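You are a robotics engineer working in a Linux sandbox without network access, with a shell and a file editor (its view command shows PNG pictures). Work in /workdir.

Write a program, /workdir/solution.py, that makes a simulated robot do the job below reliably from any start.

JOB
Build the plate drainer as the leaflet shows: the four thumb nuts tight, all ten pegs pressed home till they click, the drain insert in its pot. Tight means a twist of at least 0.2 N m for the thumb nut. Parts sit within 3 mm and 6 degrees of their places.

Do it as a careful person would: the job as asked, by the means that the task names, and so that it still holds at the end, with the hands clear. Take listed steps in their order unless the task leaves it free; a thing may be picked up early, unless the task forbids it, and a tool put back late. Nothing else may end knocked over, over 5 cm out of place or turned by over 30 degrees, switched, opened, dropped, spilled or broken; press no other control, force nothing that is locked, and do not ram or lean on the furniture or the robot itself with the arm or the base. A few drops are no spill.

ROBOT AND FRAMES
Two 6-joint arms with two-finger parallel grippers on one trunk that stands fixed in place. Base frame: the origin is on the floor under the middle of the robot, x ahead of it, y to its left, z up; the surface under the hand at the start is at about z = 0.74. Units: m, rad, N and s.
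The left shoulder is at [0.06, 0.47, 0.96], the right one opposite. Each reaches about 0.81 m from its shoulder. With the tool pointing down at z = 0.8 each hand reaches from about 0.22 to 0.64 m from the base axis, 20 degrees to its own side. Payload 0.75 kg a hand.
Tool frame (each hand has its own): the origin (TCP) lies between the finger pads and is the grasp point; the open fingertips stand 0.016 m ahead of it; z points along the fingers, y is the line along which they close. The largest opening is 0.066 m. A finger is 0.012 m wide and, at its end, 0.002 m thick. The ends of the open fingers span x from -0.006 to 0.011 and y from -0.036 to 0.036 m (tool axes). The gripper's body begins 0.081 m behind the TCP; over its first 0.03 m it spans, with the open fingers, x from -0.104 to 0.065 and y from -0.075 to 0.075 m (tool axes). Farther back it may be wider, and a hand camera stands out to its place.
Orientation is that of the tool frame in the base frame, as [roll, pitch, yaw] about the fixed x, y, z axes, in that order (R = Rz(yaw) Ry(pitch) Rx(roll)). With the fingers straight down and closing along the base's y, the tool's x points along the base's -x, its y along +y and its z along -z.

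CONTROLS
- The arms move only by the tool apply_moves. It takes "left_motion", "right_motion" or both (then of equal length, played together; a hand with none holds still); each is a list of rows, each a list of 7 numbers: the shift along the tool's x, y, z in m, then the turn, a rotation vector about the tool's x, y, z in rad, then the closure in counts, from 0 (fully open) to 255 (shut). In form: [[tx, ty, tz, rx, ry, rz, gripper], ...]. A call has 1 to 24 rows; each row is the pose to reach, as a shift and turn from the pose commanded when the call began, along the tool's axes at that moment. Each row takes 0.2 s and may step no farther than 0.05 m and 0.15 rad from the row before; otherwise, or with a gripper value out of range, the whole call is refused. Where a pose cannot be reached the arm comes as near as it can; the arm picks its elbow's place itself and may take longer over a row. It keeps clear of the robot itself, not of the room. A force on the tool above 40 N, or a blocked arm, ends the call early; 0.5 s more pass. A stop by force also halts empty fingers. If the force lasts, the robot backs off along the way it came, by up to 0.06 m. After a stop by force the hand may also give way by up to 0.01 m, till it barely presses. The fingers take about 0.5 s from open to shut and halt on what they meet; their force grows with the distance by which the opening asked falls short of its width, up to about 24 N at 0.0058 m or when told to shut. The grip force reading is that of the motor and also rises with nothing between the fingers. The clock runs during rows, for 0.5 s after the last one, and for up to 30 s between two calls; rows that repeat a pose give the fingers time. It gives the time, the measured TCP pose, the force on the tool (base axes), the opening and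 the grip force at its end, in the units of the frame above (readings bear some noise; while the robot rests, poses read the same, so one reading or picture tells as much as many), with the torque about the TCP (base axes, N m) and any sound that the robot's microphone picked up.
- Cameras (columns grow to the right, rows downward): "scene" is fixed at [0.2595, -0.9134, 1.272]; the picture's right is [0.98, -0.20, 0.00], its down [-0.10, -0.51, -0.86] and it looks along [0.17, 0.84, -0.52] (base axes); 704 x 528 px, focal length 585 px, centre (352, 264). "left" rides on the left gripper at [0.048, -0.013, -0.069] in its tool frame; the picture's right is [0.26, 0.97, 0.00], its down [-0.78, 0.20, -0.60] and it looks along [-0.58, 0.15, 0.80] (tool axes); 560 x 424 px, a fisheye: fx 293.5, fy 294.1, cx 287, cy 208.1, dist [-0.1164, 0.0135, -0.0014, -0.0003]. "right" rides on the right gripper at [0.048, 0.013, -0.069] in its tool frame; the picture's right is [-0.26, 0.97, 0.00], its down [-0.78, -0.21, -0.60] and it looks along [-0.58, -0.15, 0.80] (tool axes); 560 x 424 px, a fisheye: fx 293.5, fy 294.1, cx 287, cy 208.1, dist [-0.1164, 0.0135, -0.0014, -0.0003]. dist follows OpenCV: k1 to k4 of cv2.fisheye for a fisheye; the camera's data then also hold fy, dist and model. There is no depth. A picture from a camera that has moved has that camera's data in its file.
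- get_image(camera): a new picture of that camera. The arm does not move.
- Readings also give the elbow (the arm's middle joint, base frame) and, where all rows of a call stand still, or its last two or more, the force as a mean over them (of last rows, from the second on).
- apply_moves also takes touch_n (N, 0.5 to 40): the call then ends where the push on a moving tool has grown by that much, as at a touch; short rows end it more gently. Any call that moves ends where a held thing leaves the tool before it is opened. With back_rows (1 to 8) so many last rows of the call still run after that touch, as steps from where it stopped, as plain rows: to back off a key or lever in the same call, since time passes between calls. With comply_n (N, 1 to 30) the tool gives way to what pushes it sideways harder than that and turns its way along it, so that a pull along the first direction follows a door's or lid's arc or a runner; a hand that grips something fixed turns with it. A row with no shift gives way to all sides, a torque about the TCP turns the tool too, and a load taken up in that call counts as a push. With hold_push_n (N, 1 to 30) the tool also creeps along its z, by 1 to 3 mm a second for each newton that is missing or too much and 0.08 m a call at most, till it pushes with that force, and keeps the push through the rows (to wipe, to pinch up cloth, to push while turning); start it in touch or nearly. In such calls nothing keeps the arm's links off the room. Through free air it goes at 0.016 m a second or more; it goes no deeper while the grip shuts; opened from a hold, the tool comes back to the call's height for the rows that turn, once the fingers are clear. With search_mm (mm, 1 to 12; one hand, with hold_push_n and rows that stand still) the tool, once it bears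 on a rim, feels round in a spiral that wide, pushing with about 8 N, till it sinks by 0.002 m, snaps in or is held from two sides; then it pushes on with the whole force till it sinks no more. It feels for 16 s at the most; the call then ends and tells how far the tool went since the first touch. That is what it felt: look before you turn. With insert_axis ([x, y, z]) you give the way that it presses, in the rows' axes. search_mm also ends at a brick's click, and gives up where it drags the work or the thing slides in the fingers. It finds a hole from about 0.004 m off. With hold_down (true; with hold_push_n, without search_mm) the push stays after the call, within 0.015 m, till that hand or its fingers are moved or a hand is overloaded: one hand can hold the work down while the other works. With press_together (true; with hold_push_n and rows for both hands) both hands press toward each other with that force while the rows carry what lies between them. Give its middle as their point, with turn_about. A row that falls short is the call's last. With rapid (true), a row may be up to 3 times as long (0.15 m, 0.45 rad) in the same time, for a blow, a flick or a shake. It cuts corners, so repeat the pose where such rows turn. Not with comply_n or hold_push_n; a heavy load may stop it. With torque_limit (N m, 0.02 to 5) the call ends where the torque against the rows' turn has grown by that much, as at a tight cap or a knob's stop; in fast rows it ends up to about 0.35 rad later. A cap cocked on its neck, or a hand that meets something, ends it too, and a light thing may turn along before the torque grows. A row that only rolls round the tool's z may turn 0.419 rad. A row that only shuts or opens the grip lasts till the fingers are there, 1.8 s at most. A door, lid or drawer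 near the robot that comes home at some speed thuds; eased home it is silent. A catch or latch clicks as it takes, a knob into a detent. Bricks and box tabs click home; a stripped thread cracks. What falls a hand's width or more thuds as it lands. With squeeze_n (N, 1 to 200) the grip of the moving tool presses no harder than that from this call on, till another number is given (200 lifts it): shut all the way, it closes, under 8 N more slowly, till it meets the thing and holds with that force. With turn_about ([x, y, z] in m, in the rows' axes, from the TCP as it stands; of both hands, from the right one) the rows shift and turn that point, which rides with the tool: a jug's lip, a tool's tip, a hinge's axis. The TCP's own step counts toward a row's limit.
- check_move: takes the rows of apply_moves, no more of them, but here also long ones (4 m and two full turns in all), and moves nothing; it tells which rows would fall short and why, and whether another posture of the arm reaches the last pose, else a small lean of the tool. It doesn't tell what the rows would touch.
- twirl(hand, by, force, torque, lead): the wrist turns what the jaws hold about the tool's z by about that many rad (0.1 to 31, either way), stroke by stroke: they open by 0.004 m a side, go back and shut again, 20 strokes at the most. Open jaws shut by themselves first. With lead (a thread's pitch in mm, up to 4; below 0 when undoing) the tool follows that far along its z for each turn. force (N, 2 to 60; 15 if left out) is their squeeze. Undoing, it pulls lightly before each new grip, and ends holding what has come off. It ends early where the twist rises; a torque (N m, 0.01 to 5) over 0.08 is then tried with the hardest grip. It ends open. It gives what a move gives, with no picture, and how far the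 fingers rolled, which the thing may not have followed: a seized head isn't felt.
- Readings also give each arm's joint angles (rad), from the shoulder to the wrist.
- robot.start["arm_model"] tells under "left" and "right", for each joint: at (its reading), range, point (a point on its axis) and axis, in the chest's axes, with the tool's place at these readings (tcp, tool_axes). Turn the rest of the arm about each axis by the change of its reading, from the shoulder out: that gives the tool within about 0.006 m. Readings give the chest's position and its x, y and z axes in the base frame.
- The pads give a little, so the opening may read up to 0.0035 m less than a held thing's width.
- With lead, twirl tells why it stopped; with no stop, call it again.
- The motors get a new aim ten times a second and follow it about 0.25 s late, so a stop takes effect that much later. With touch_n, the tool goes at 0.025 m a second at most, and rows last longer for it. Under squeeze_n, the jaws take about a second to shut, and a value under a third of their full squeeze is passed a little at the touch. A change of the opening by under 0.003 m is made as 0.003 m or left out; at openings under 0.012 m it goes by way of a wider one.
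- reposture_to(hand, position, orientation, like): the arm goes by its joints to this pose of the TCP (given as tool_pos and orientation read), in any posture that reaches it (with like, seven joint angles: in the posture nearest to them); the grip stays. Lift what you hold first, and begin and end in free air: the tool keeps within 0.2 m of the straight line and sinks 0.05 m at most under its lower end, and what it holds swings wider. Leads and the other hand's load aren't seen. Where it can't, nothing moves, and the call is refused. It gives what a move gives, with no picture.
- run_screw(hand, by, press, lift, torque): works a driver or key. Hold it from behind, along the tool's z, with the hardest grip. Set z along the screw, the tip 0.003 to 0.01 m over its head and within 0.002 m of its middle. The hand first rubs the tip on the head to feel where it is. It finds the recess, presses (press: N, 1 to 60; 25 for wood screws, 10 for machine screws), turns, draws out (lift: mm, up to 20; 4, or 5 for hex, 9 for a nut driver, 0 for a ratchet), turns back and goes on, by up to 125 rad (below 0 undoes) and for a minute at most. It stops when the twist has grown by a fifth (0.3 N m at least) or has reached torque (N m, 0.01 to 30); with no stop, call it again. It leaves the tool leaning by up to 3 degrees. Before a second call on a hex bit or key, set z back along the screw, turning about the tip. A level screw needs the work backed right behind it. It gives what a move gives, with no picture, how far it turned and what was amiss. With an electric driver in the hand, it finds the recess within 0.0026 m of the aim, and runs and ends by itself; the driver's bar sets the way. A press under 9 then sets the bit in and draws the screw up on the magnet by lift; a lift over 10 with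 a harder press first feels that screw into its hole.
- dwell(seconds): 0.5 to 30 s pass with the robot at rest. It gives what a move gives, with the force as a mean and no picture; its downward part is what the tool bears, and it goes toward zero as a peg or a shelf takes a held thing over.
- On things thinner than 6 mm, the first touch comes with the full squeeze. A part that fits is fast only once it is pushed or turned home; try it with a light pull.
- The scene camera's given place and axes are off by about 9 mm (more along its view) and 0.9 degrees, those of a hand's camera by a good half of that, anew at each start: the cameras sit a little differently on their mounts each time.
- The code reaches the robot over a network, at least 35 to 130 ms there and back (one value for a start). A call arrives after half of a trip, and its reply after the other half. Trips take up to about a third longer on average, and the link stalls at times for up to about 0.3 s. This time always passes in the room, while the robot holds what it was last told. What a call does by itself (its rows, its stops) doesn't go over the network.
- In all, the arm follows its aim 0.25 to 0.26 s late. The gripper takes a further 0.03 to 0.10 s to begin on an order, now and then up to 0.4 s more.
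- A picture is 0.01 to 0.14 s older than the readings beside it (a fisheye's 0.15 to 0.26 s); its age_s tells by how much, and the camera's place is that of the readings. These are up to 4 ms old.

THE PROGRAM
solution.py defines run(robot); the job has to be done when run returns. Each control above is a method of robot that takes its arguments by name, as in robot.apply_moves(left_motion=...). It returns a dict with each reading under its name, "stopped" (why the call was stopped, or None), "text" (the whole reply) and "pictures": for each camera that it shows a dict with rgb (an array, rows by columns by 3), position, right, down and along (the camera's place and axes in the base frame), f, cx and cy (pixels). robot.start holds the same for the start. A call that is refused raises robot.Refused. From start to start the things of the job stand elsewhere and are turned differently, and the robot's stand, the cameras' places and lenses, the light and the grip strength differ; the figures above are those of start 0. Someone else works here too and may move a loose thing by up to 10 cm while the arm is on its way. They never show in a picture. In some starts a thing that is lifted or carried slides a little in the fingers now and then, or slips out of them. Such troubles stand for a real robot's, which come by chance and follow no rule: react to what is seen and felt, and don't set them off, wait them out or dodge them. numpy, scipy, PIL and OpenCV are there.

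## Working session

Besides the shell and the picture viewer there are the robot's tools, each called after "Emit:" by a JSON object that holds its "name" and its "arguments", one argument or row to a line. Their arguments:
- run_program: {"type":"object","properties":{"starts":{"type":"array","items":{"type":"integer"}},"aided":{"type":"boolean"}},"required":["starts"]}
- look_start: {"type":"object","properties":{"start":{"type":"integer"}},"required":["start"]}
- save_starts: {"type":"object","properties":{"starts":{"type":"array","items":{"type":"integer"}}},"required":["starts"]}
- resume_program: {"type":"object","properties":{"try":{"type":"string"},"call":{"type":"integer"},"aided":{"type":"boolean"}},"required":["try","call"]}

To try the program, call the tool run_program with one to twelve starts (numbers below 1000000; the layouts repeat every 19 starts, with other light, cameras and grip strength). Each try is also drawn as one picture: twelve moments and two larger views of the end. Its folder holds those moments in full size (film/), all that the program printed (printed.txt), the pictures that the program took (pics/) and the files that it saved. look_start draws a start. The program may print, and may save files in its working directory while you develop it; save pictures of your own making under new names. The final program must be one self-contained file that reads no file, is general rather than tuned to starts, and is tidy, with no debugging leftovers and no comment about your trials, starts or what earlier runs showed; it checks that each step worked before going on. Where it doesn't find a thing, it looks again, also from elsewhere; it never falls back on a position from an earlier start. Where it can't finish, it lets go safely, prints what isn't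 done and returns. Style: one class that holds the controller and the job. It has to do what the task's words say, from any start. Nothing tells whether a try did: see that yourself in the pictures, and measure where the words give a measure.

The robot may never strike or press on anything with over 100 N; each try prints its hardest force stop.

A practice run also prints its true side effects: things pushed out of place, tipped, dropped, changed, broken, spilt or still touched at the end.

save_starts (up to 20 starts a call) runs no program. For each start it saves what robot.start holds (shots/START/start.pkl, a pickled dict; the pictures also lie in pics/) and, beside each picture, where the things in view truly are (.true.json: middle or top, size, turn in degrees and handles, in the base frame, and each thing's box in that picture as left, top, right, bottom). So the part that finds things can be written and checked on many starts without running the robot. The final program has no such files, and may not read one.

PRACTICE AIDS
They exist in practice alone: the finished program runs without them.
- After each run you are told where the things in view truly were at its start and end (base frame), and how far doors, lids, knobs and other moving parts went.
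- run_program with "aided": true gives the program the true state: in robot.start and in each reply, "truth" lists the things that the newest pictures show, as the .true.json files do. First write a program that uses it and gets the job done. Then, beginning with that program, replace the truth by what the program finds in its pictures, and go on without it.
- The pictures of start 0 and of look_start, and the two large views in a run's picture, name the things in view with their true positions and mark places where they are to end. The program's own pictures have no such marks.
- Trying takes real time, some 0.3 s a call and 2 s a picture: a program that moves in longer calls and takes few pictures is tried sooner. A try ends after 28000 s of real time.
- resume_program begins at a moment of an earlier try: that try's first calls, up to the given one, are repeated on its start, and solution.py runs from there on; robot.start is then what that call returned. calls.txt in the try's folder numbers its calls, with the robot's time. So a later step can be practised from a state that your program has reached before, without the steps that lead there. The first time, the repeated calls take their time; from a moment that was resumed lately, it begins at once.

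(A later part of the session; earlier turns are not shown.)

```bash
cd /workdir && ls && wc -l src/*.py dev/*.py
```

```text
dev
pics
py
runs
shots
solution.py
src
start0
v
   139 src/a_geo.py
   107 src/b_shape.py
   217 src/c_vision.py
   169 src/d_find.py
   234 src/e_plan.py
   547 src/f_job.py
   170 src/g_fit.py
  1583 dev/all.py
    49 dev/ba0.py
    64 dev/cal.py
    86 dev/ctl.py
    32 dev/data.py
    21 dev/det.py
    77 dev/ex1.py
    17 dev/fit0.py
    11 dev/jl.py
    21 dev/kin.py
    60 dev/lib0.py
    35 dev/lm.py
     4 dev/load.py
     9 dev/mkcache.py
    41 dev/off.py
   134 dev/old_geo.py
    12 dev/plot.py
     8 dev/rl.py
    20 dev/sheet.py
    23 dev/top.py
    10 dev/truth.py
    66 dev/vt.py
  3966 total
```

```bash
cd /workdir && cat src/a_geo.py src/b_shape.py
```

```text
"""Builds the plate drainer: bearers, rails, thumb nuts, pegs, pot and insert.

Every part has a small model of convex pieces whose outlines are fitted to the
hand cameras' pictures. The drainer's base doubles as the target on which both
arms are calibrated.
"""
from itertools import product
from types import SimpleNamespace as Record

import cv2
import numpy as np
from scipy.ndimage import maximum_filter1d
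from scipy.optimize import least_squares
from scipy.spatial import ConvexHull
from scipy.spatial.transform import Rotation
from scipy.stats import siegelslopes

TABLE = 0.74
UP = np.array([0.0, 0.0, 1.0])
DOWN = np.diag([-1.0, 1.0, -1.0])


# ---------------------------------------------------------------- geometry

def rot(vector):
    return cv2.Rodrigues(np.asarray(vector, float))[0]


def rotvec(matrix):
    return Rotation.from_matrix(matrix[:3, :3]).as_rotvec()


def frame(position=(0, 0, 0), axes=None):
    pose = np.eye(4)
    pose[:3, 3] = position
    if axes is not None:
        pose[:3, :3] = axes
    return pose


def shift(x=0.0, y=0.0, z=0.0):
    return frame((x, y, z))


def spin(x=0.0, y=0.0, z=0.0):
    return frame(axes=rot((x, y, z)))


def twist(six):
    return frame(six[:3], rot(six[3:6]))


def inverse(pose):
    return frame(-pose[:3, :3].T @ pose[:3, 3], pose[:3, :3].T)


def carry(pose, points):
    return np.asarray(points) @ pose[:3, :3].T + pose[:3, 3]


def nudged(pose, six):
    """The pose shifted, and turned about its own origin, along the outer axes."""
    return frame(pose[:3, 3] + six[:3], rot(six[3:6]) @ pose[:3, :3])


def gap(start, end):
    """The nudge that takes one pose to another."""
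    return np.r_[end[:3, 3] - start[:3, 3], rotvec(end[:3, :3] @ start[:3, :3].T)]


def size(vectors):
    return np.sqrt(np.sum(np.square(vectors), axis=-1))


def unit(vectors):
    return vectors / (size(vectors)[..., None] + 1e-12)


def heading(vector):
    return np.arctan2(vector[1], vector[0])


def wrap(angle, period=2 * np.pi):
    return (angle + period / 2) % period - period / 2


def lean(pose):
    """The angle between a pose's z axis and the vertical, whichever way up."""
    return np.arccos(min(1.0, abs(pose[2, 2])))


def pointing(yaw, tilt=0.0, toward=None):
    """Tool axes: fingers down, camera facing along yaw, tips swung out toward a heading."""
    toward = yaw if toward is None else toward
    return rot(np.array([np.sin(toward), -np.cos(toward), 0]) * tilt) @ rot(UP * yaw) @ DOWN


def squared(rows):
    """The rotation nearest to three given axes."""
    left, _, right = np.linalg.svd(np.array(rows, float).T)
    return left @ right


# ---------------------------------------------------------------- kinematics

UPPER_ARM, FOREARM, HAND = 0.3059, 0.3, 0.2
CROOK = np.arctan2(0.0595, 0.3)


def turns(axis, angles):
    return Rotation.from_rotvec(np.outer(angles, np.eye(3)[axis])).as_matrix()


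def forward(joints):
    """Tool poses about the shoulder, one for each row of joint angles."""
    waist, shoulder, elbow, forearm, wrist, roll = np.atleast_2d(joints).T
    upper = turns(2, waist) @ turns(1, shoulder + CROOK)
    lower = turns(2, waist) @ turns(1, shoulder + elbow)
    poses = np.tile(np.eye(4), (len(waist), 1, 1))
    poses[:, :3, :3] = lower @ turns(2, forearm) @ turns(1, wrist) @ turns(2, roll)
    poses[:, :3, 3] = UPPER_ARM * upper[..., 2] + FOREARM * lower[..., 2] + HAND * poses[:, :3, 2]
    return poses


def backward(poses):
    """Joint angles for tool poses about the shoulder, and how far out each puts the wrist."""
    poses = np.reshape(poses, (-1, 4, 4))
    centre = poses[:, :3, 3] - HAND * poses[:, :3, 2]
    stretch = size(centre)
    bend = np.arccos(np.clip((stretch ** 2 - UPPER_ARM ** 2 - FOREARM ** 2)
                             / (2 * UPPER_ARM * FOREARM), -1, 1))
    upper = (np.arctan2(size(centre[:, :2]), centre[:, 2])
             - np.arctan2(FOREARM * np.sin(bend), UPPER_ARM + FOREARM * np.cos(bend)))
    waist = np.arctan2(centre[:, 1], centre[:, 0])
    rest = (turns(2, waist) @ turns(1, upper + bend)).transpose(0, 2, 1) @ poses[:, :3, :3]
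    return np.c_[waist, upper - CROOK, bend + CROOK, np.arctan2(rest[:, 1, 2], rest[:, 0, 2]),
                 np.arccos(np.clip(rest[:, 2, 2], -1, 1)),
                 np.arctan2(rest[:, 2, 1], -rest[:, 2, 0])], stretch


# ---------------------------------------------------------------- shapes

STUDS = [(u, v) for u in (-0.1415, 0.0665) for v in (0.045, -0.045)]
STUD_TOP = 0.049
RING = 0.1265
PEG_HOLES = [0.032 * k for k in range(-2, 3)]


def circle(radius, z, x=0.0, y=0.0, count=20):
    angles = np.arange(count) * 2 * np.pi / count
    radius /= np.sqrt(np.cos(np.pi / count))
    return np.c_[x + radius * np.cos(angles), y + radius * np.sin(angles), np.full(count, z)]


def drum(radius, low, high, x=0.0, y=0.0):
    return np.r_[circle(radius, low, x, y), circle(radius, high, x, y)]


def block(length, width, height, centre=(0, 0, 0)):
    return np.array([[x, y, z] for x in (-length, length) for y in (-width, width)
                     for z in (-height, height)]) / 2 + centre


def piece(points, look=None, weight=1.0, facing=0, solid=True):
    """A convex piece. One with a facing is a flat mark, seen only from that side along z."""
    return Record(points=np.array(points, float), look=look, weight=weight, facing=facing,
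                  solid=solid and not facing)


def base_shape():
    """The origin is on the table under the middle; x runs toward the pot's ring."""
    tray = [circle(0.0122, z, x * 0.1553, y * 0.0726, 16)
            for x in (-1, 1) for y in (-1, 1) for z in (0.005, 0.0152)]
    return ([piece(np.vstack(tray), "grey", solid=False),
             piece(circle(0.0322, 0.0168, RING, count=32), "bright", 0.3, 1),
             piece(circle(0.0285, 0.0168, RING, count=32), "hole", 0.3, 1),
             piece(block(0.328, 0.163, 0.006, (0, 0, 0.003))), piece(drum(0.032, 0, 0.0168, RING))]
            + [piece(drum(0.003, 0.036, 0.0475, u, v), "bright") for u, v in STUDS]
            + [piece(block(0.33, 0.004, 0.015, (0, side * 0.083, 0.0075))) for side in (-1, 1)]
            + [piece(block(0.004, 0.16, 0.015, (side * 0.1655, 0, 0.0075))) for side in (-1, 1)])


def bar_shape(length, width, height, stud_holes, peg_holes=()):
    return ([piece(block(length, width, height), "wood", 0.5)]
            + [piece(circle(0.003, side * height / 2, x), "hole", facing=side)
               for x in (-stud_holes, stud_holes) for side in (1, -1)]
            + [piece(circle(0.0045, height / 2, x), "hole", facing=1) for x in peg_holes])


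def peg_shape():
    dome = [circle(0.0058 * np.cos(a), 0.0365 + 0.006 * np.sin(a), count=12) for a in (0, 0.5, 1, 1.4)]
    return [piece(np.vstack([circle(0.0058, 0.025)] + dome), "green"),
            piece(drum(0.0046, -0.0415, 0.025), "any", 0.3)]


def finger_shape(opening):
    """Both fingers in the tool's frame: blade, knuckle and root."""
    blade = np.array([[9.0, 0.65, 16.5], [-0.7, 0.05, 15.1], [19.9, 25.5, -38.5],
                      [-23.9, 6.45, -49.6], [17.2, 7.0, -38.5]])
    knuckle = drum(10.0, 5.5, 26.5, 18.2, -50.5)[:, [0, 2, 1]]
    root = np.array([[x, y, z] for y in (5.5, 27.0)
                     for x, z in ((25.0, -52.0), (-23.0, -46.0), (-33.0, -66.0), (21.0, -66.0))])
    return [piece((points / 1000 + [0, opening / 2, 0]) * [1, side, 1], look)
            for side in (-1, 1) for points, look in ((blade, "grey"), (knuckle, None), (root, None))]


def skin(parts, spacing):
    """Points all over the surface of the solid pieces."""
    cloud = []
    for part in (part for part in parts if part.solid):
        low, high = part.points.min(0), part.points.max(0)
        counts = np.ceil((high - low) / spacing).astype(int) + 1
        grid = np.stack(np.meshgrid(*map(np.linspace, low, high, counts)), -1).reshape(-1, 3)
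        faces = ConvexHull(part.points).equations
        depth = (grid @ faces[:, :3].T + faces[:, 3]).max(1)
        cloud += [grid[(depth < 1e-6) & (depth > -0.9 * spacing)], part.points]
    return np.vstack(cloud)


SHAPES = {
    "base": base_shape(),
    "board": [piece(block(0.32, 0.2, 0.01), "any")],
    "bearer": bar_shape(0.128, 0.026, 0.016, 0.045),
    "rail": bar_shape(0.240, 0.028, 0.018, 0.104, PEG_HOLES),
    "nut": [piece(drum(0.0128, -0.003, 0.007), "green"), piece(drum(0.0075, -0.007, -0.003), "green", 0.3),
            piece(circle(0.0027, 0.007), "hole", facing=1)],
    "peg": peg_shape(),
    "pot": [piece(np.r_[circle(0.0275, -0.04), circle(0.028, 0.04)], "green"),
            piece(circle(0.0249, 0.04), "hole", facing=1)],
    "insert": [piece(drum(0.0244, -0.05, -0.047), "white"), piece(drum(0.0035, -0.04, 0.036), "white"),
               piece(drum(0.0076, 0.036, 0.049), "white")],
}
SKINS = {kind: skin(parts, 0.002) for kind, parts in SHAPES.items()}
ROUND = ("nut", "peg", "pot", "insert")


def underside(kind, pose):
    """The height of a part's lowest point."""
    return min(carry(pose, part.points)[:, 2].min() for part in SHAPES[kind])


def resting(kind, position, axes, level):
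    """The pose, so turned and over that place, in which a part just touches a level."""
    pose = frame((position[0], position[1], 0), axes)
    return shift(z=level - underside(kind, pose)) @ pose
```

```bash
cd /workdir && cat src/c_vision.py src/d_find.py
```

```text
# ---------------------------------------------------------------- pictures

# Per look: the colour mix whose step locates an edge, and the log-colour mix
# in which the inside has to exceed the outside, with the excess that is enough.
LOOKS = {
    "grey": ((-1, 0, 1), (-1, 0, 1), 0.15),
    "white": (None, (-1, 0, 1), 0.10),
    "green": ((-1, 1, 0), (-1, 1, 0), 0.12),
    "hole": ((-1, 0, 0), (-1, 0, 0), 0.20),
    "bright": ((0.3, 0.3, 0.4), (0, 0, 1), 0.20),
    "wood": (None, (1, 0, -1), 0.10),
    "any": (None, None, 0),
}


def pixels(lens, points):
    """Where points in a fisheye camera's frame fall in its picture."""
    off_axis = np.hypot(points[..., 0], points[..., 1]) + 1e-12
    angle = np.minimum(np.arctan2(off_axis, points[..., 2]), 1.5)
    square = angle * angle
    k = lens["dist"]
    scale = angle * (1 + square * (k[0] + square * (k[1] + square * (k[2] + square * k[3]))))
    scale /= off_axis
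    return np.stack([lens["cx"] + lens["f"] * scale * points[..., 0],
                     lens["cy"] + lens["fy"] * scale * points[..., 1]], -1)


def sample(image, places, border=0):
    return cv2.remap(image, places.astype(np.float32), None, cv2.INTER_LINEAR,
                     borderMode=cv2.BORDER_CONSTANT, borderValue=border)


def outline(part, seen_from, spacing):
    """Points along a piece's silhouette in the camera's frame, with outward normals."""
    corners = carry(seen_from, part.points)
    ranges = size(corners)
    sights = corners / ranges[:, None]
    middle = unit(sights.mean(0))
    across = unit(np.array([middle[2], 0, -middle[0]]))
    plane = sights @ np.c_[across, np.cross(middle, across)]
    plane /= np.maximum(sights @ middle, 0.05)[:, None]
    first = cv2.convexHull(plane.astype(np.float32), returnPoints=False)[:, 0]
    second = np.roll(first, -1)
    lengths = size(sights[second] - sights[first]) + 1e-9
    ends = np.cumsum(lengths)
    count = int(np.clip(ends[-1] / spacing, 12, 240))
    along = (np.arange(count) + 0.5) * ends[-1] / count
    side = np.searchsorted(ends, along)
    rest = (ends[side] - along) / lengths[side]
    first, second = first[side], second[side]
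    near, far = rest / ranges[first], (1 - rest) / ranges[second]
    points = (near[:, None] * corners[first] + far[:, None] * corners[second])
    normals = unit(np.cross(sights[first], sights[second]))
    return points / (near + far)[:, None], -normals * np.sign(normals @ middle)[:, None]


def paint(image, lens, seen_from, part, value, margin=2):
    """Fills a piece's silhouette."""
    if carry(seen_from, part.points)[:, 2].max() > 0:
        points, normals = outline(part, seen_from, 0.02)
        border = pixels(lens, unit(points) + normals * margin / lens["f"])
        cv2.fillPoly(image, [np.round(border).astype(np.int32)], float(value))


def cover_up(view, things):
    """Marks where things lie in a view, each piece by the height of its top."""
    view.cover = view.hand.copy()
    layers = [(carry(thing.pose, part.points)[:, 2].max(), inverse(view.camera) @ thing.pose, part)
              for thing in things for part in SHAPES[thing.kind] if part.solid]
    for top, seen_from, part in sorted(layers, key=lambda layer: layer[0]):
        paint(view.cover, view.lens, seen_from, part, top)
    np.maximum(view.cover, view.hand, out=view.cover)


def edge_profiles(view, parts, pose, reach):
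    """How much like its edge the picture looks across each visible point of the outline."""
    seen_from = inverse(view.camera) @ pose
    focal = view.lens["f"]
    steps = np.arange(-reach - 3, reach + 4) / focal
    found = []
    for index, part in enumerate(parts):
        if not part.look:
            continue
        if part.facing:
            centre = carry(seen_from, part.points.mean(0))
            if -part.facing * unit(centre) @ seen_from[:3, 2] < 0.25:
                continue
        points, normals = outline(part, seen_from, 4 / focal)
        world = carry(view.camera, points)
        sights = unit(points)
        places = pixels(view.lens, sights[:, None] + steps[:, None] * normals[:, None])
        cover = sample(view.cover, places, 9.0)
        shown = cover[:, reach + 3] < world[:, 2] + 0.004
        if not shown.any():
            continue
        colour = sample(view.rgb, places[shown])
        sums = np.cumsum(np.pad(colour, ((0, 0), (1, 0), (0, 0))), 1)
        inside, outside = (sums[:, 3:-4] - sums[:, :-7]) / 3, (sums[:, 7:] - sums[:, 4:-3]) / 3
        drop = colour[:, 2:-4] - colour[:, 4:-2]
        locate, test, enough = LOOKS[part.look]
        strength = size(drop) / 1.7 if locate is None else np.maximum(drop @ locate, 0)
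        strength /= (inside + outside).mean(-1) / 2 + 15
        if test is not None:
            strength *= np.clip(np.log((inside + 6) / (outside + 6)) @ test / enough, 0, 1)
        strength *= cover[shown][:, 3:-3] < 5
        turned = normals[shown] @ view.camera[:3, :3].T * (focal / size(points[shown]))[:, None]
        slopes = np.c_[turned, np.cross(world[shown] - pose[:3, 3], turned)]
        found.append((strength, slopes, np.full(len(slopes), part.weight),
                      np.full(len(slopes), index), places[shown][:, 3:-3]))
    return found


def best_edges(strength, expected, spread):
    """Per profile, the strongest edge near the expected offset: its offset and its certainty."""
    reach = strength.shape[1] // 2
    offsets = np.arange(-reach + 1, reach)
    before, here, after = strength[:, :-2], strength[:, 1:-1], strength[:, 2:]
    peaks = here * ((here >= before) & (here > after))
    best = np.argmax(peaks * np.exp(-0.5 * ((offsets - expected[:, None]) / spread) ** 2), 1)
    rows = np.arange(len(best))
    before, here, after = before[rows, best], here[rows, best], after[rows, best]
    fine = np.clip(0.5 * (after - before) / np.maximum(2 * here - before - after, 1e-6), -0.5, 0.5)
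    peak = peaks[rows, best]
    return offsets[best] + fine, peak ** 2 / (peak ** 2 + 0.05 ** 2)


def lever(arm):
    """Restates a nudge about one point as a nudge about another that lies so far from it."""
    return np.block([[np.eye(3), np.cross(np.eye(3), arm).T], [np.zeros((3, 3)), np.eye(3)]])


def fit(parts, pose, views, doubt, reaches=(10, 6, 4), about=None):
    """Fits a shape's pose to the edges in some views, from a guess with the given doubt."""
    spread = lever(np.zeros(3) if about is None else about - pose[:3, 3]) / np.array(doubt)[:, None]
    guess, prior = pose, spread.T @ spread
    result = Record(pose=pose, score=0.0, count=0, info=prior, scores=np.zeros(len(parts)))
    for stage, reach in enumerate(reaches):
        found = [row for view in views for row in edge_profiles(view, parts, pose, reach)]
        if not found:
            return result
        strength, slopes, weight, index, places = (np.concatenate(column) for column in zip(*found))
        step, earlier = np.zeros(6), gap(guess, pose)
        last = stage == len(reaches) - 1
        for spread in np.geomspace(reach * 0.7, 1.5 if last else reach * 0.3, 5):
            offset, certainty = best_edges(strength, slopes @ step, spread)
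            for _ in range(2):
                miss = offset - slopes @ step
                trust = weight * certainty / (1 + (2 * miss / spread) ** 2) ** 2 / spread ** 2
                info = slopes.T * trust @ slopes
                step = np.linalg.solve(info + prior, slopes.T @ (trust * offset) - prior @ earlier)
        pose = nudged(pose, step)
    miss = offset - slopes @ step
    match = certainty * np.exp(-0.5 * (miss / 1.2) ** 2)
    counts = np.bincount(index, minlength=len(parts))
    return Record(pose=pose, score=match @ weight / weight.sum(), count=len(match), info=info + prior,
                  scores=np.bincount(index, match, len(parts)) / np.maximum(counts, 1),
                  places=places, offset=offset, miss=miss, match=match, index=index, trust=trust)


def flatten(view, image, height, xs, ys):
    """A picture as seen from straight above, on a level plane; rows run along x."""
    grid = np.stack(np.broadcast_arrays(xs[:, None], ys[None, :], height), -1)
    places = pixels(view.lens, carry(inverse(view.camera), grid))
    return sample(image, places), sample(view.cover, places, 9.0) < height


def tint(view, mix):
    return (np.log(view.rgb + 6) @ np.float32(mix)).astype(np.float32)


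def box_kernel(length, width, yaw, cell, span):
    reach = np.arange(-span, span + 1) * cell
    along = reach[:, None] * np.cos(yaw) + reach * np.sin(yaw)
    across = reach * np.cos(yaw) - reach[:, None] * np.sin(yaw)
    kernel = (np.clip((length / 2 - np.abs(along)) / cell + 0.5, 0, 1)
              * np.clip((width / 2 - np.abs(across)) / cell + 0.5, 0, 1))
    return kernel.astype(np.float32)


def under(image, kernel):
    return cv2.filter2D(image.astype(np.float32), -1, kernel, borderType=cv2.BORDER_CONSTANT)


def spot_base(view, around, span, swing):
    """The likeliest level pose of the grey base on the wooden top, near a guess."""
    cell = 0.004
    steps = np.arange(-0.2 - span, 0.2 + span, cell)
    xs, ys = around[0, 3] + steps, around[1, 3] + steps
    warmth, shown = flatten(view, tint(view, (1, 0, -1)), TABLE + 0.008, xs, ys)
    if shown.sum() < 500:
        return None
    grey = np.clip(np.percentile(warmth[shown], 75) - warmth - 0.15, 0, 0.3) * shown
    near = (np.abs(steps) < span)[:, None] & (np.abs(steps) < span)
    best, place = 0.08, None
    for yaw in heading(around[:, 0]) + np.arange(-swing, swing + 0.01, 0.04):
        inner, edge, outer = (box_kernel(0.335 + more, 0.170 + more, yaw, cell, 52)
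                              for more in (-0.05, 0, 0.035))
        means = [under(grey, band) / (under(shown, band) + 0.15 * band.sum())
                 for band in (edge - 0.8 * inner, outer - edge)]
        score = (means[0] - means[1]) * near
        i, j = np.unravel_index(score.argmax(), score.shape)
        if score[i, j] > best:
            best, place = score[i, j], frame((xs[i], ys[j], TABLE), rot(UP * yaw))
    return place


def find_fingers(views, mount):
    """Where the open fingers are seen, against where the camera's given mount would put them."""
    stack = np.array([view.rgb for view in views])
    warmth = np.square(np.maximum(stack[..., :1] - stack[..., 2:], 1))
    steady = [Record(lens=views[0].lens, rgb=(stack * warmth).sum(0) / warmth.sum(0), camera=mount,
                     cover=np.maximum(views[0].blank, -0.034))]
    parts, doubt = finger_shape(0.066), [0.008] * 3 + [0.006] * 3
    tries = [fit(parts, shift(x, y, z), steady, doubt, (16, 8, 4))
             for x in (-0.007, 0, 0.007) for y in (-0.004, 0.004) for z in (-0.007, 0, 0.007)]
    return max(tries, key=lambda found: found.score)


# ---------------------------------------------------------------- finding things

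CELL = 0.003
XS, YS = np.arange(0.15, 0.85, CELL), np.arange(-0.72, 0.72, CELL)
WARM, GREEN, COOL, PALE, DARK = (1, 0, -1), (-0.8, 1, -0.2), (-1, 0, 1), (-1, 1, 0), (-1, 0, 0)

# How things stand out from above: tint, height, length, width, and the band round them.
# Under DARK, the length is that between the two stud holes.
SIGNS = {
    "pot": [(GREEN, 0.785, 0.075, 0.075, 0.030), (GREEN, 0.760, 0.060, 0.060, 0.030)],
    "peg": [(GREEN, 0.827, 0.009, 0.009, 0.008), (GREEN, 0.752, 0.011, 0.011, 0.008)],
    "nut": [(GREEN, 0.753, 0.018, 0.018, 0.012), (GREEN, 0.787, 0.018, 0.018, 0.012)],
    "rail": [(DARK, 0.767, 0.208, 0.006, 0.006), (DARK, 0.758, 0.208, 0.006, 0.006),
             (WARM, 0.759, 0.240, 0.030, 0.010)],
    "bearer": [(DARK, 0.757, 0.090, 0.006, 0.006), (DARK, 0.766, 0.090, 0.006, 0.006),
               (WARM, 0.755, 0.128, 0.028, 0.010)],
    "insert": [(COOL, 0.750, 0.040, 0.040, 0.015), (COOL, 0.756, 0.100, 0.012, 0.015)],
    "board": [(PALE, 0.750, 0.310, 0.200, 0.020), (COOL, 0.750, 0.310, 0.200, 0.020)],
}


def top_view(views, mix, height):
    """The tint of a level plane as all views together show it, and where it is shown."""
    total, weights = np.zeros((2, len(XS), len(YS)), np.float32)
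    for view in views:
        x, y, z = view.camera[:3, 3]
        rows, columns = np.abs(XS - x) < 0.42, np.abs(YS - y) < 0.42
        image, shown = flatten(view, tint(view, mix), height, XS[rows], YS[columns])
        ranges = (XS[rows, None] - x) ** 2 + (YS[columns] - y) ** 2 + (z - height) ** 2
        weight = shown * (z - height) ** 2 / ranges ** 2 * (ranges < 0.25)
        total[np.ix_(rows, columns)] += weight * image
        weights[np.ix_(rows, columns)] += weight
    return total / (weights + 1e-3), weights > 0.5


def patches(image, shown, length, width, band, count):
    """Places and headings of the plain oblongs that stand out most on all their sides."""
    best, headings = np.zeros((2,) + image.shape)
    span = int((np.hypot(length, width) / 2 + 2 * band) / CELL)
    steps = np.arange(-span, span + 1)
    layers = np.dstack([shown, image * shown, image ** 2 * shown])
    for yaw in np.arange(0, np.pi, 0.016 / length) if length > width else [0.0]:
        inner = box_kernel(length, width, yaw, CELL, span)
        area, inside, square = np.moveaxis(under(layers, inner / inner.sum()), -1, 0)
        inside, square = inside / (area + 1e-4), square / (area + 1e-4)
        drops = []
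        for turn, sides in ((0, (length + 2 * band, width)), (np.pi / 2, (length, width + 2 * band))):
            flanks = box_kernel(*sides, yaw, CELL, span) - inner
            ahead = steps[:, None] * np.cos(yaw + turn) + steps * np.sin(yaw + turn) > 0
            for flank in (flanks * ahead, flanks * ~ahead):
                seen, total = np.moveaxis(under(layers[..., :2], flank / flank.sum()), -1, 0)
                drops.append((inside * seen - total) / (seen + 0.05))
        score = np.average(np.sort(drops, 0), 0, (3, 3, 1, 0)) * np.clip(2 * area - 0.4, 0, 1)
        if length > width:
            score /= 1 + 8 * np.sqrt(np.abs(square - inside ** 2))
        headings[score > best] = yaw
        np.maximum(best, score, out=best)
    found = []
    while len(found) < count and best.max() > 0.01:
        i, j = np.unravel_index(best.argmax(), best.shape)
        yaw = headings[i, j]
        found.append((XS[i], YS[j], yaw))
        along = (XS[:, None] - XS[i]) * np.cos(yaw) + (YS - YS[j]) * np.sin(yaw)
        across = (YS - YS[j]) * np.cos(yaw) - (XS[:, None] - XS[i]) * np.sin(yaw)
        best[(np.abs(along) < 0.6 * length + 0.005) & (np.abs(across) < 0.6 * width + 0.005)] = 0
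    return found


def likely_places(views, count, mix, height, length, width, band):
    image, shown = top_view(views, mix, height)
    if not shown.any():
        return []
    if mix is DARK:
        holes = np.array(patches(image, shown, width, width, band, 80)).reshape(-1, 3)
        return [(*(one + other)[:2] / 2, heading(one - other)) for index, one in enumerate(holes)
                for other in holes[:index] if abs(size(one - other) - length) < 0.0045][:count + 25]
    if mix is not PALE:
        image = np.maximum(image, np.median(image[shown]))
    return patches(image, shown, length, width, band, count + 8)


def postures(kind, x, y, yaw, height):
    """The ways in which a part may lie at a place, the usual one first."""
    facing = rot(UP * yaw)
    if kind in ("bearer", "rail"):
        return [frame((x, y, height), facing @ rot((roll, pitch, 0))) @ shift(z=-0.008)
                for roll, pitch in [(0, 0), (0, 0.1), (0, -0.1), (0.4, 0), (-0.4, 0)]] + [
            frame((x, y, height), facing @ rot((side * np.pi / 2, 0, 0))) for side in (1, -1)]
    if kind == "board":
        return [frame((x, y, TABLE + 0.005), facing)]
    if kind == "insert" and height > 0.753:
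        return [frame((x, y, 0.758), facing @ rot(UP * end) @ rot((0, 1.75, 0))) for end in (0, np.pi)]
    if kind == "peg" and height < 0.8:
        return [frame((x, y, height), rot(UP * a) @ rot((0, np.pi / 2, 0))) @ shift(z=-0.034)
                for a in np.arange(0, 6.2, np.pi / 12)]
    seen_at = {"insert": -0.048, "peg": 0.034, "nut": 0.002, "pot": height - 0.785}[kind]
    tilts = {"nut": (0.7, np.pi / 2, np.pi), "peg": ()}.get(kind, (0.25,))
    return [frame((x, y, height), rot(tilt * np.array([np.cos(a), np.sin(a), 0]))) @ shift(z=-seen_at)
            for tilt in (0,) + tilts for a in (np.arange(0, 6.2, np.pi / 4) if tilt % np.pi else [0])]


def views_of(views, point, count):
    """The views that show a point from nearest."""
    shown = []
    for view in views:
        seen = carry(inverse(view.camera), point)
        cover = sample(view.cover, pixels(view.lens, seen)[None, None], 9.0)[0, 0]
        if seen[2] > 0 and cover < point[2] + 0.02:
            shown.append(view)
    return sorted(shown, key=lambda view: size(view.camera[:3, 3] - point))[:count]


def best_posture(kind, guesses, views):
    """The best fit from several guesses. Lying level is preferred where it fits about as well."""
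    reaches = (24, 14, 8, 4) if kind == "pot" else (9, 5, 4)
    height = 0.002 if kind == "board" else 0.005
    best, level = None, bool(lean(guesses[0]) < 0.01)
    for index, guess in enumerate(guesses[:level] + guesses * (kind != "board")):
        tilt = 0.01 if level and index == 0 else 0.1 if kind in ("rail", "peg") else 0.2
        result = fit(SHAPES[kind], guess, views, [0.008, 0.008, height, tilt, tilt, 0.1], reaches)
        result.score -= 0.04 * (level and index > 0)
        if best is None or result.score > best.score:
            best = result
        if best.score > 0.76 or (index == 1 and best.score < 0.12):
            break
    return best


def discover(kind, count, views, known):
    """Up to so many new things of a kind, given those that are known."""
    def is_new(result):
        if kind == "board" and abs(result.pose[1, 3]) < 0.15:
            return False
        return result.count > 20 and underside(kind, result.pose) > TABLE - 0.006 and all(
            size(result.pose[:3, 3] - other.pose[:3, 3]) > (0.15 if kind == "board" else 0.014)
            for other in known + found if other.kind != "base" and (other.kind == "board") == (kind == "board"))

    found, doubtful = [], []
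    for sign in SIGNS[kind]:
        for view in views:
            cover_up(view, known + found)
        for x, y, yaw in likely_places(views, count, *sign):
            near = views_of(views, np.array([x, y, sign[1]]), 5)
            result = best_posture(kind, postures(kind, x, y, yaw, sign[1]), near)
            LOG.append((kind, result.score, result.count, result.pose))
            if result.score > 0.56 and is_new(result):
                found.append(Record(kind=kind, pose=result.pose, seat=None, score=result.score))
                if len(found) == count:
                    return found
            else:
                doubtful.append(result)
    for result in sorted(doubtful, key=lambda result: -result.score):
        if len(found) < count and result.score > 0.4 and is_new(result):
            found.append(Record(kind=kind, pose=result.pose, seat=None, score=result.score))
    return found


def table_bounds(views, middle):
    """How far ahead the wooden top begins, and the line on which the leaflet stands at its back."""
    warmth = top_view(views, WARM, TABLE)[0]
    rises, xs = warmth[4:] - warmth[:-4], XS[2:-2]
    edge = xs[np.argmax(np.median(rises[:, np.abs(YS - middle) < 0.3], 1) * (xs < 0.42))]
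    behind = np.abs(xs - edge - 0.4) < 0.05
    sides = middle + np.linspace(-0.15, 0.15, 6)
    feet = [xs[np.argmin(np.median(rises[:, np.abs(YS - y) < 0.03], 1) * behind)] for y in sides]
    slope, start = siegelslopes(feet, sides)
    return edge, slope, start
```

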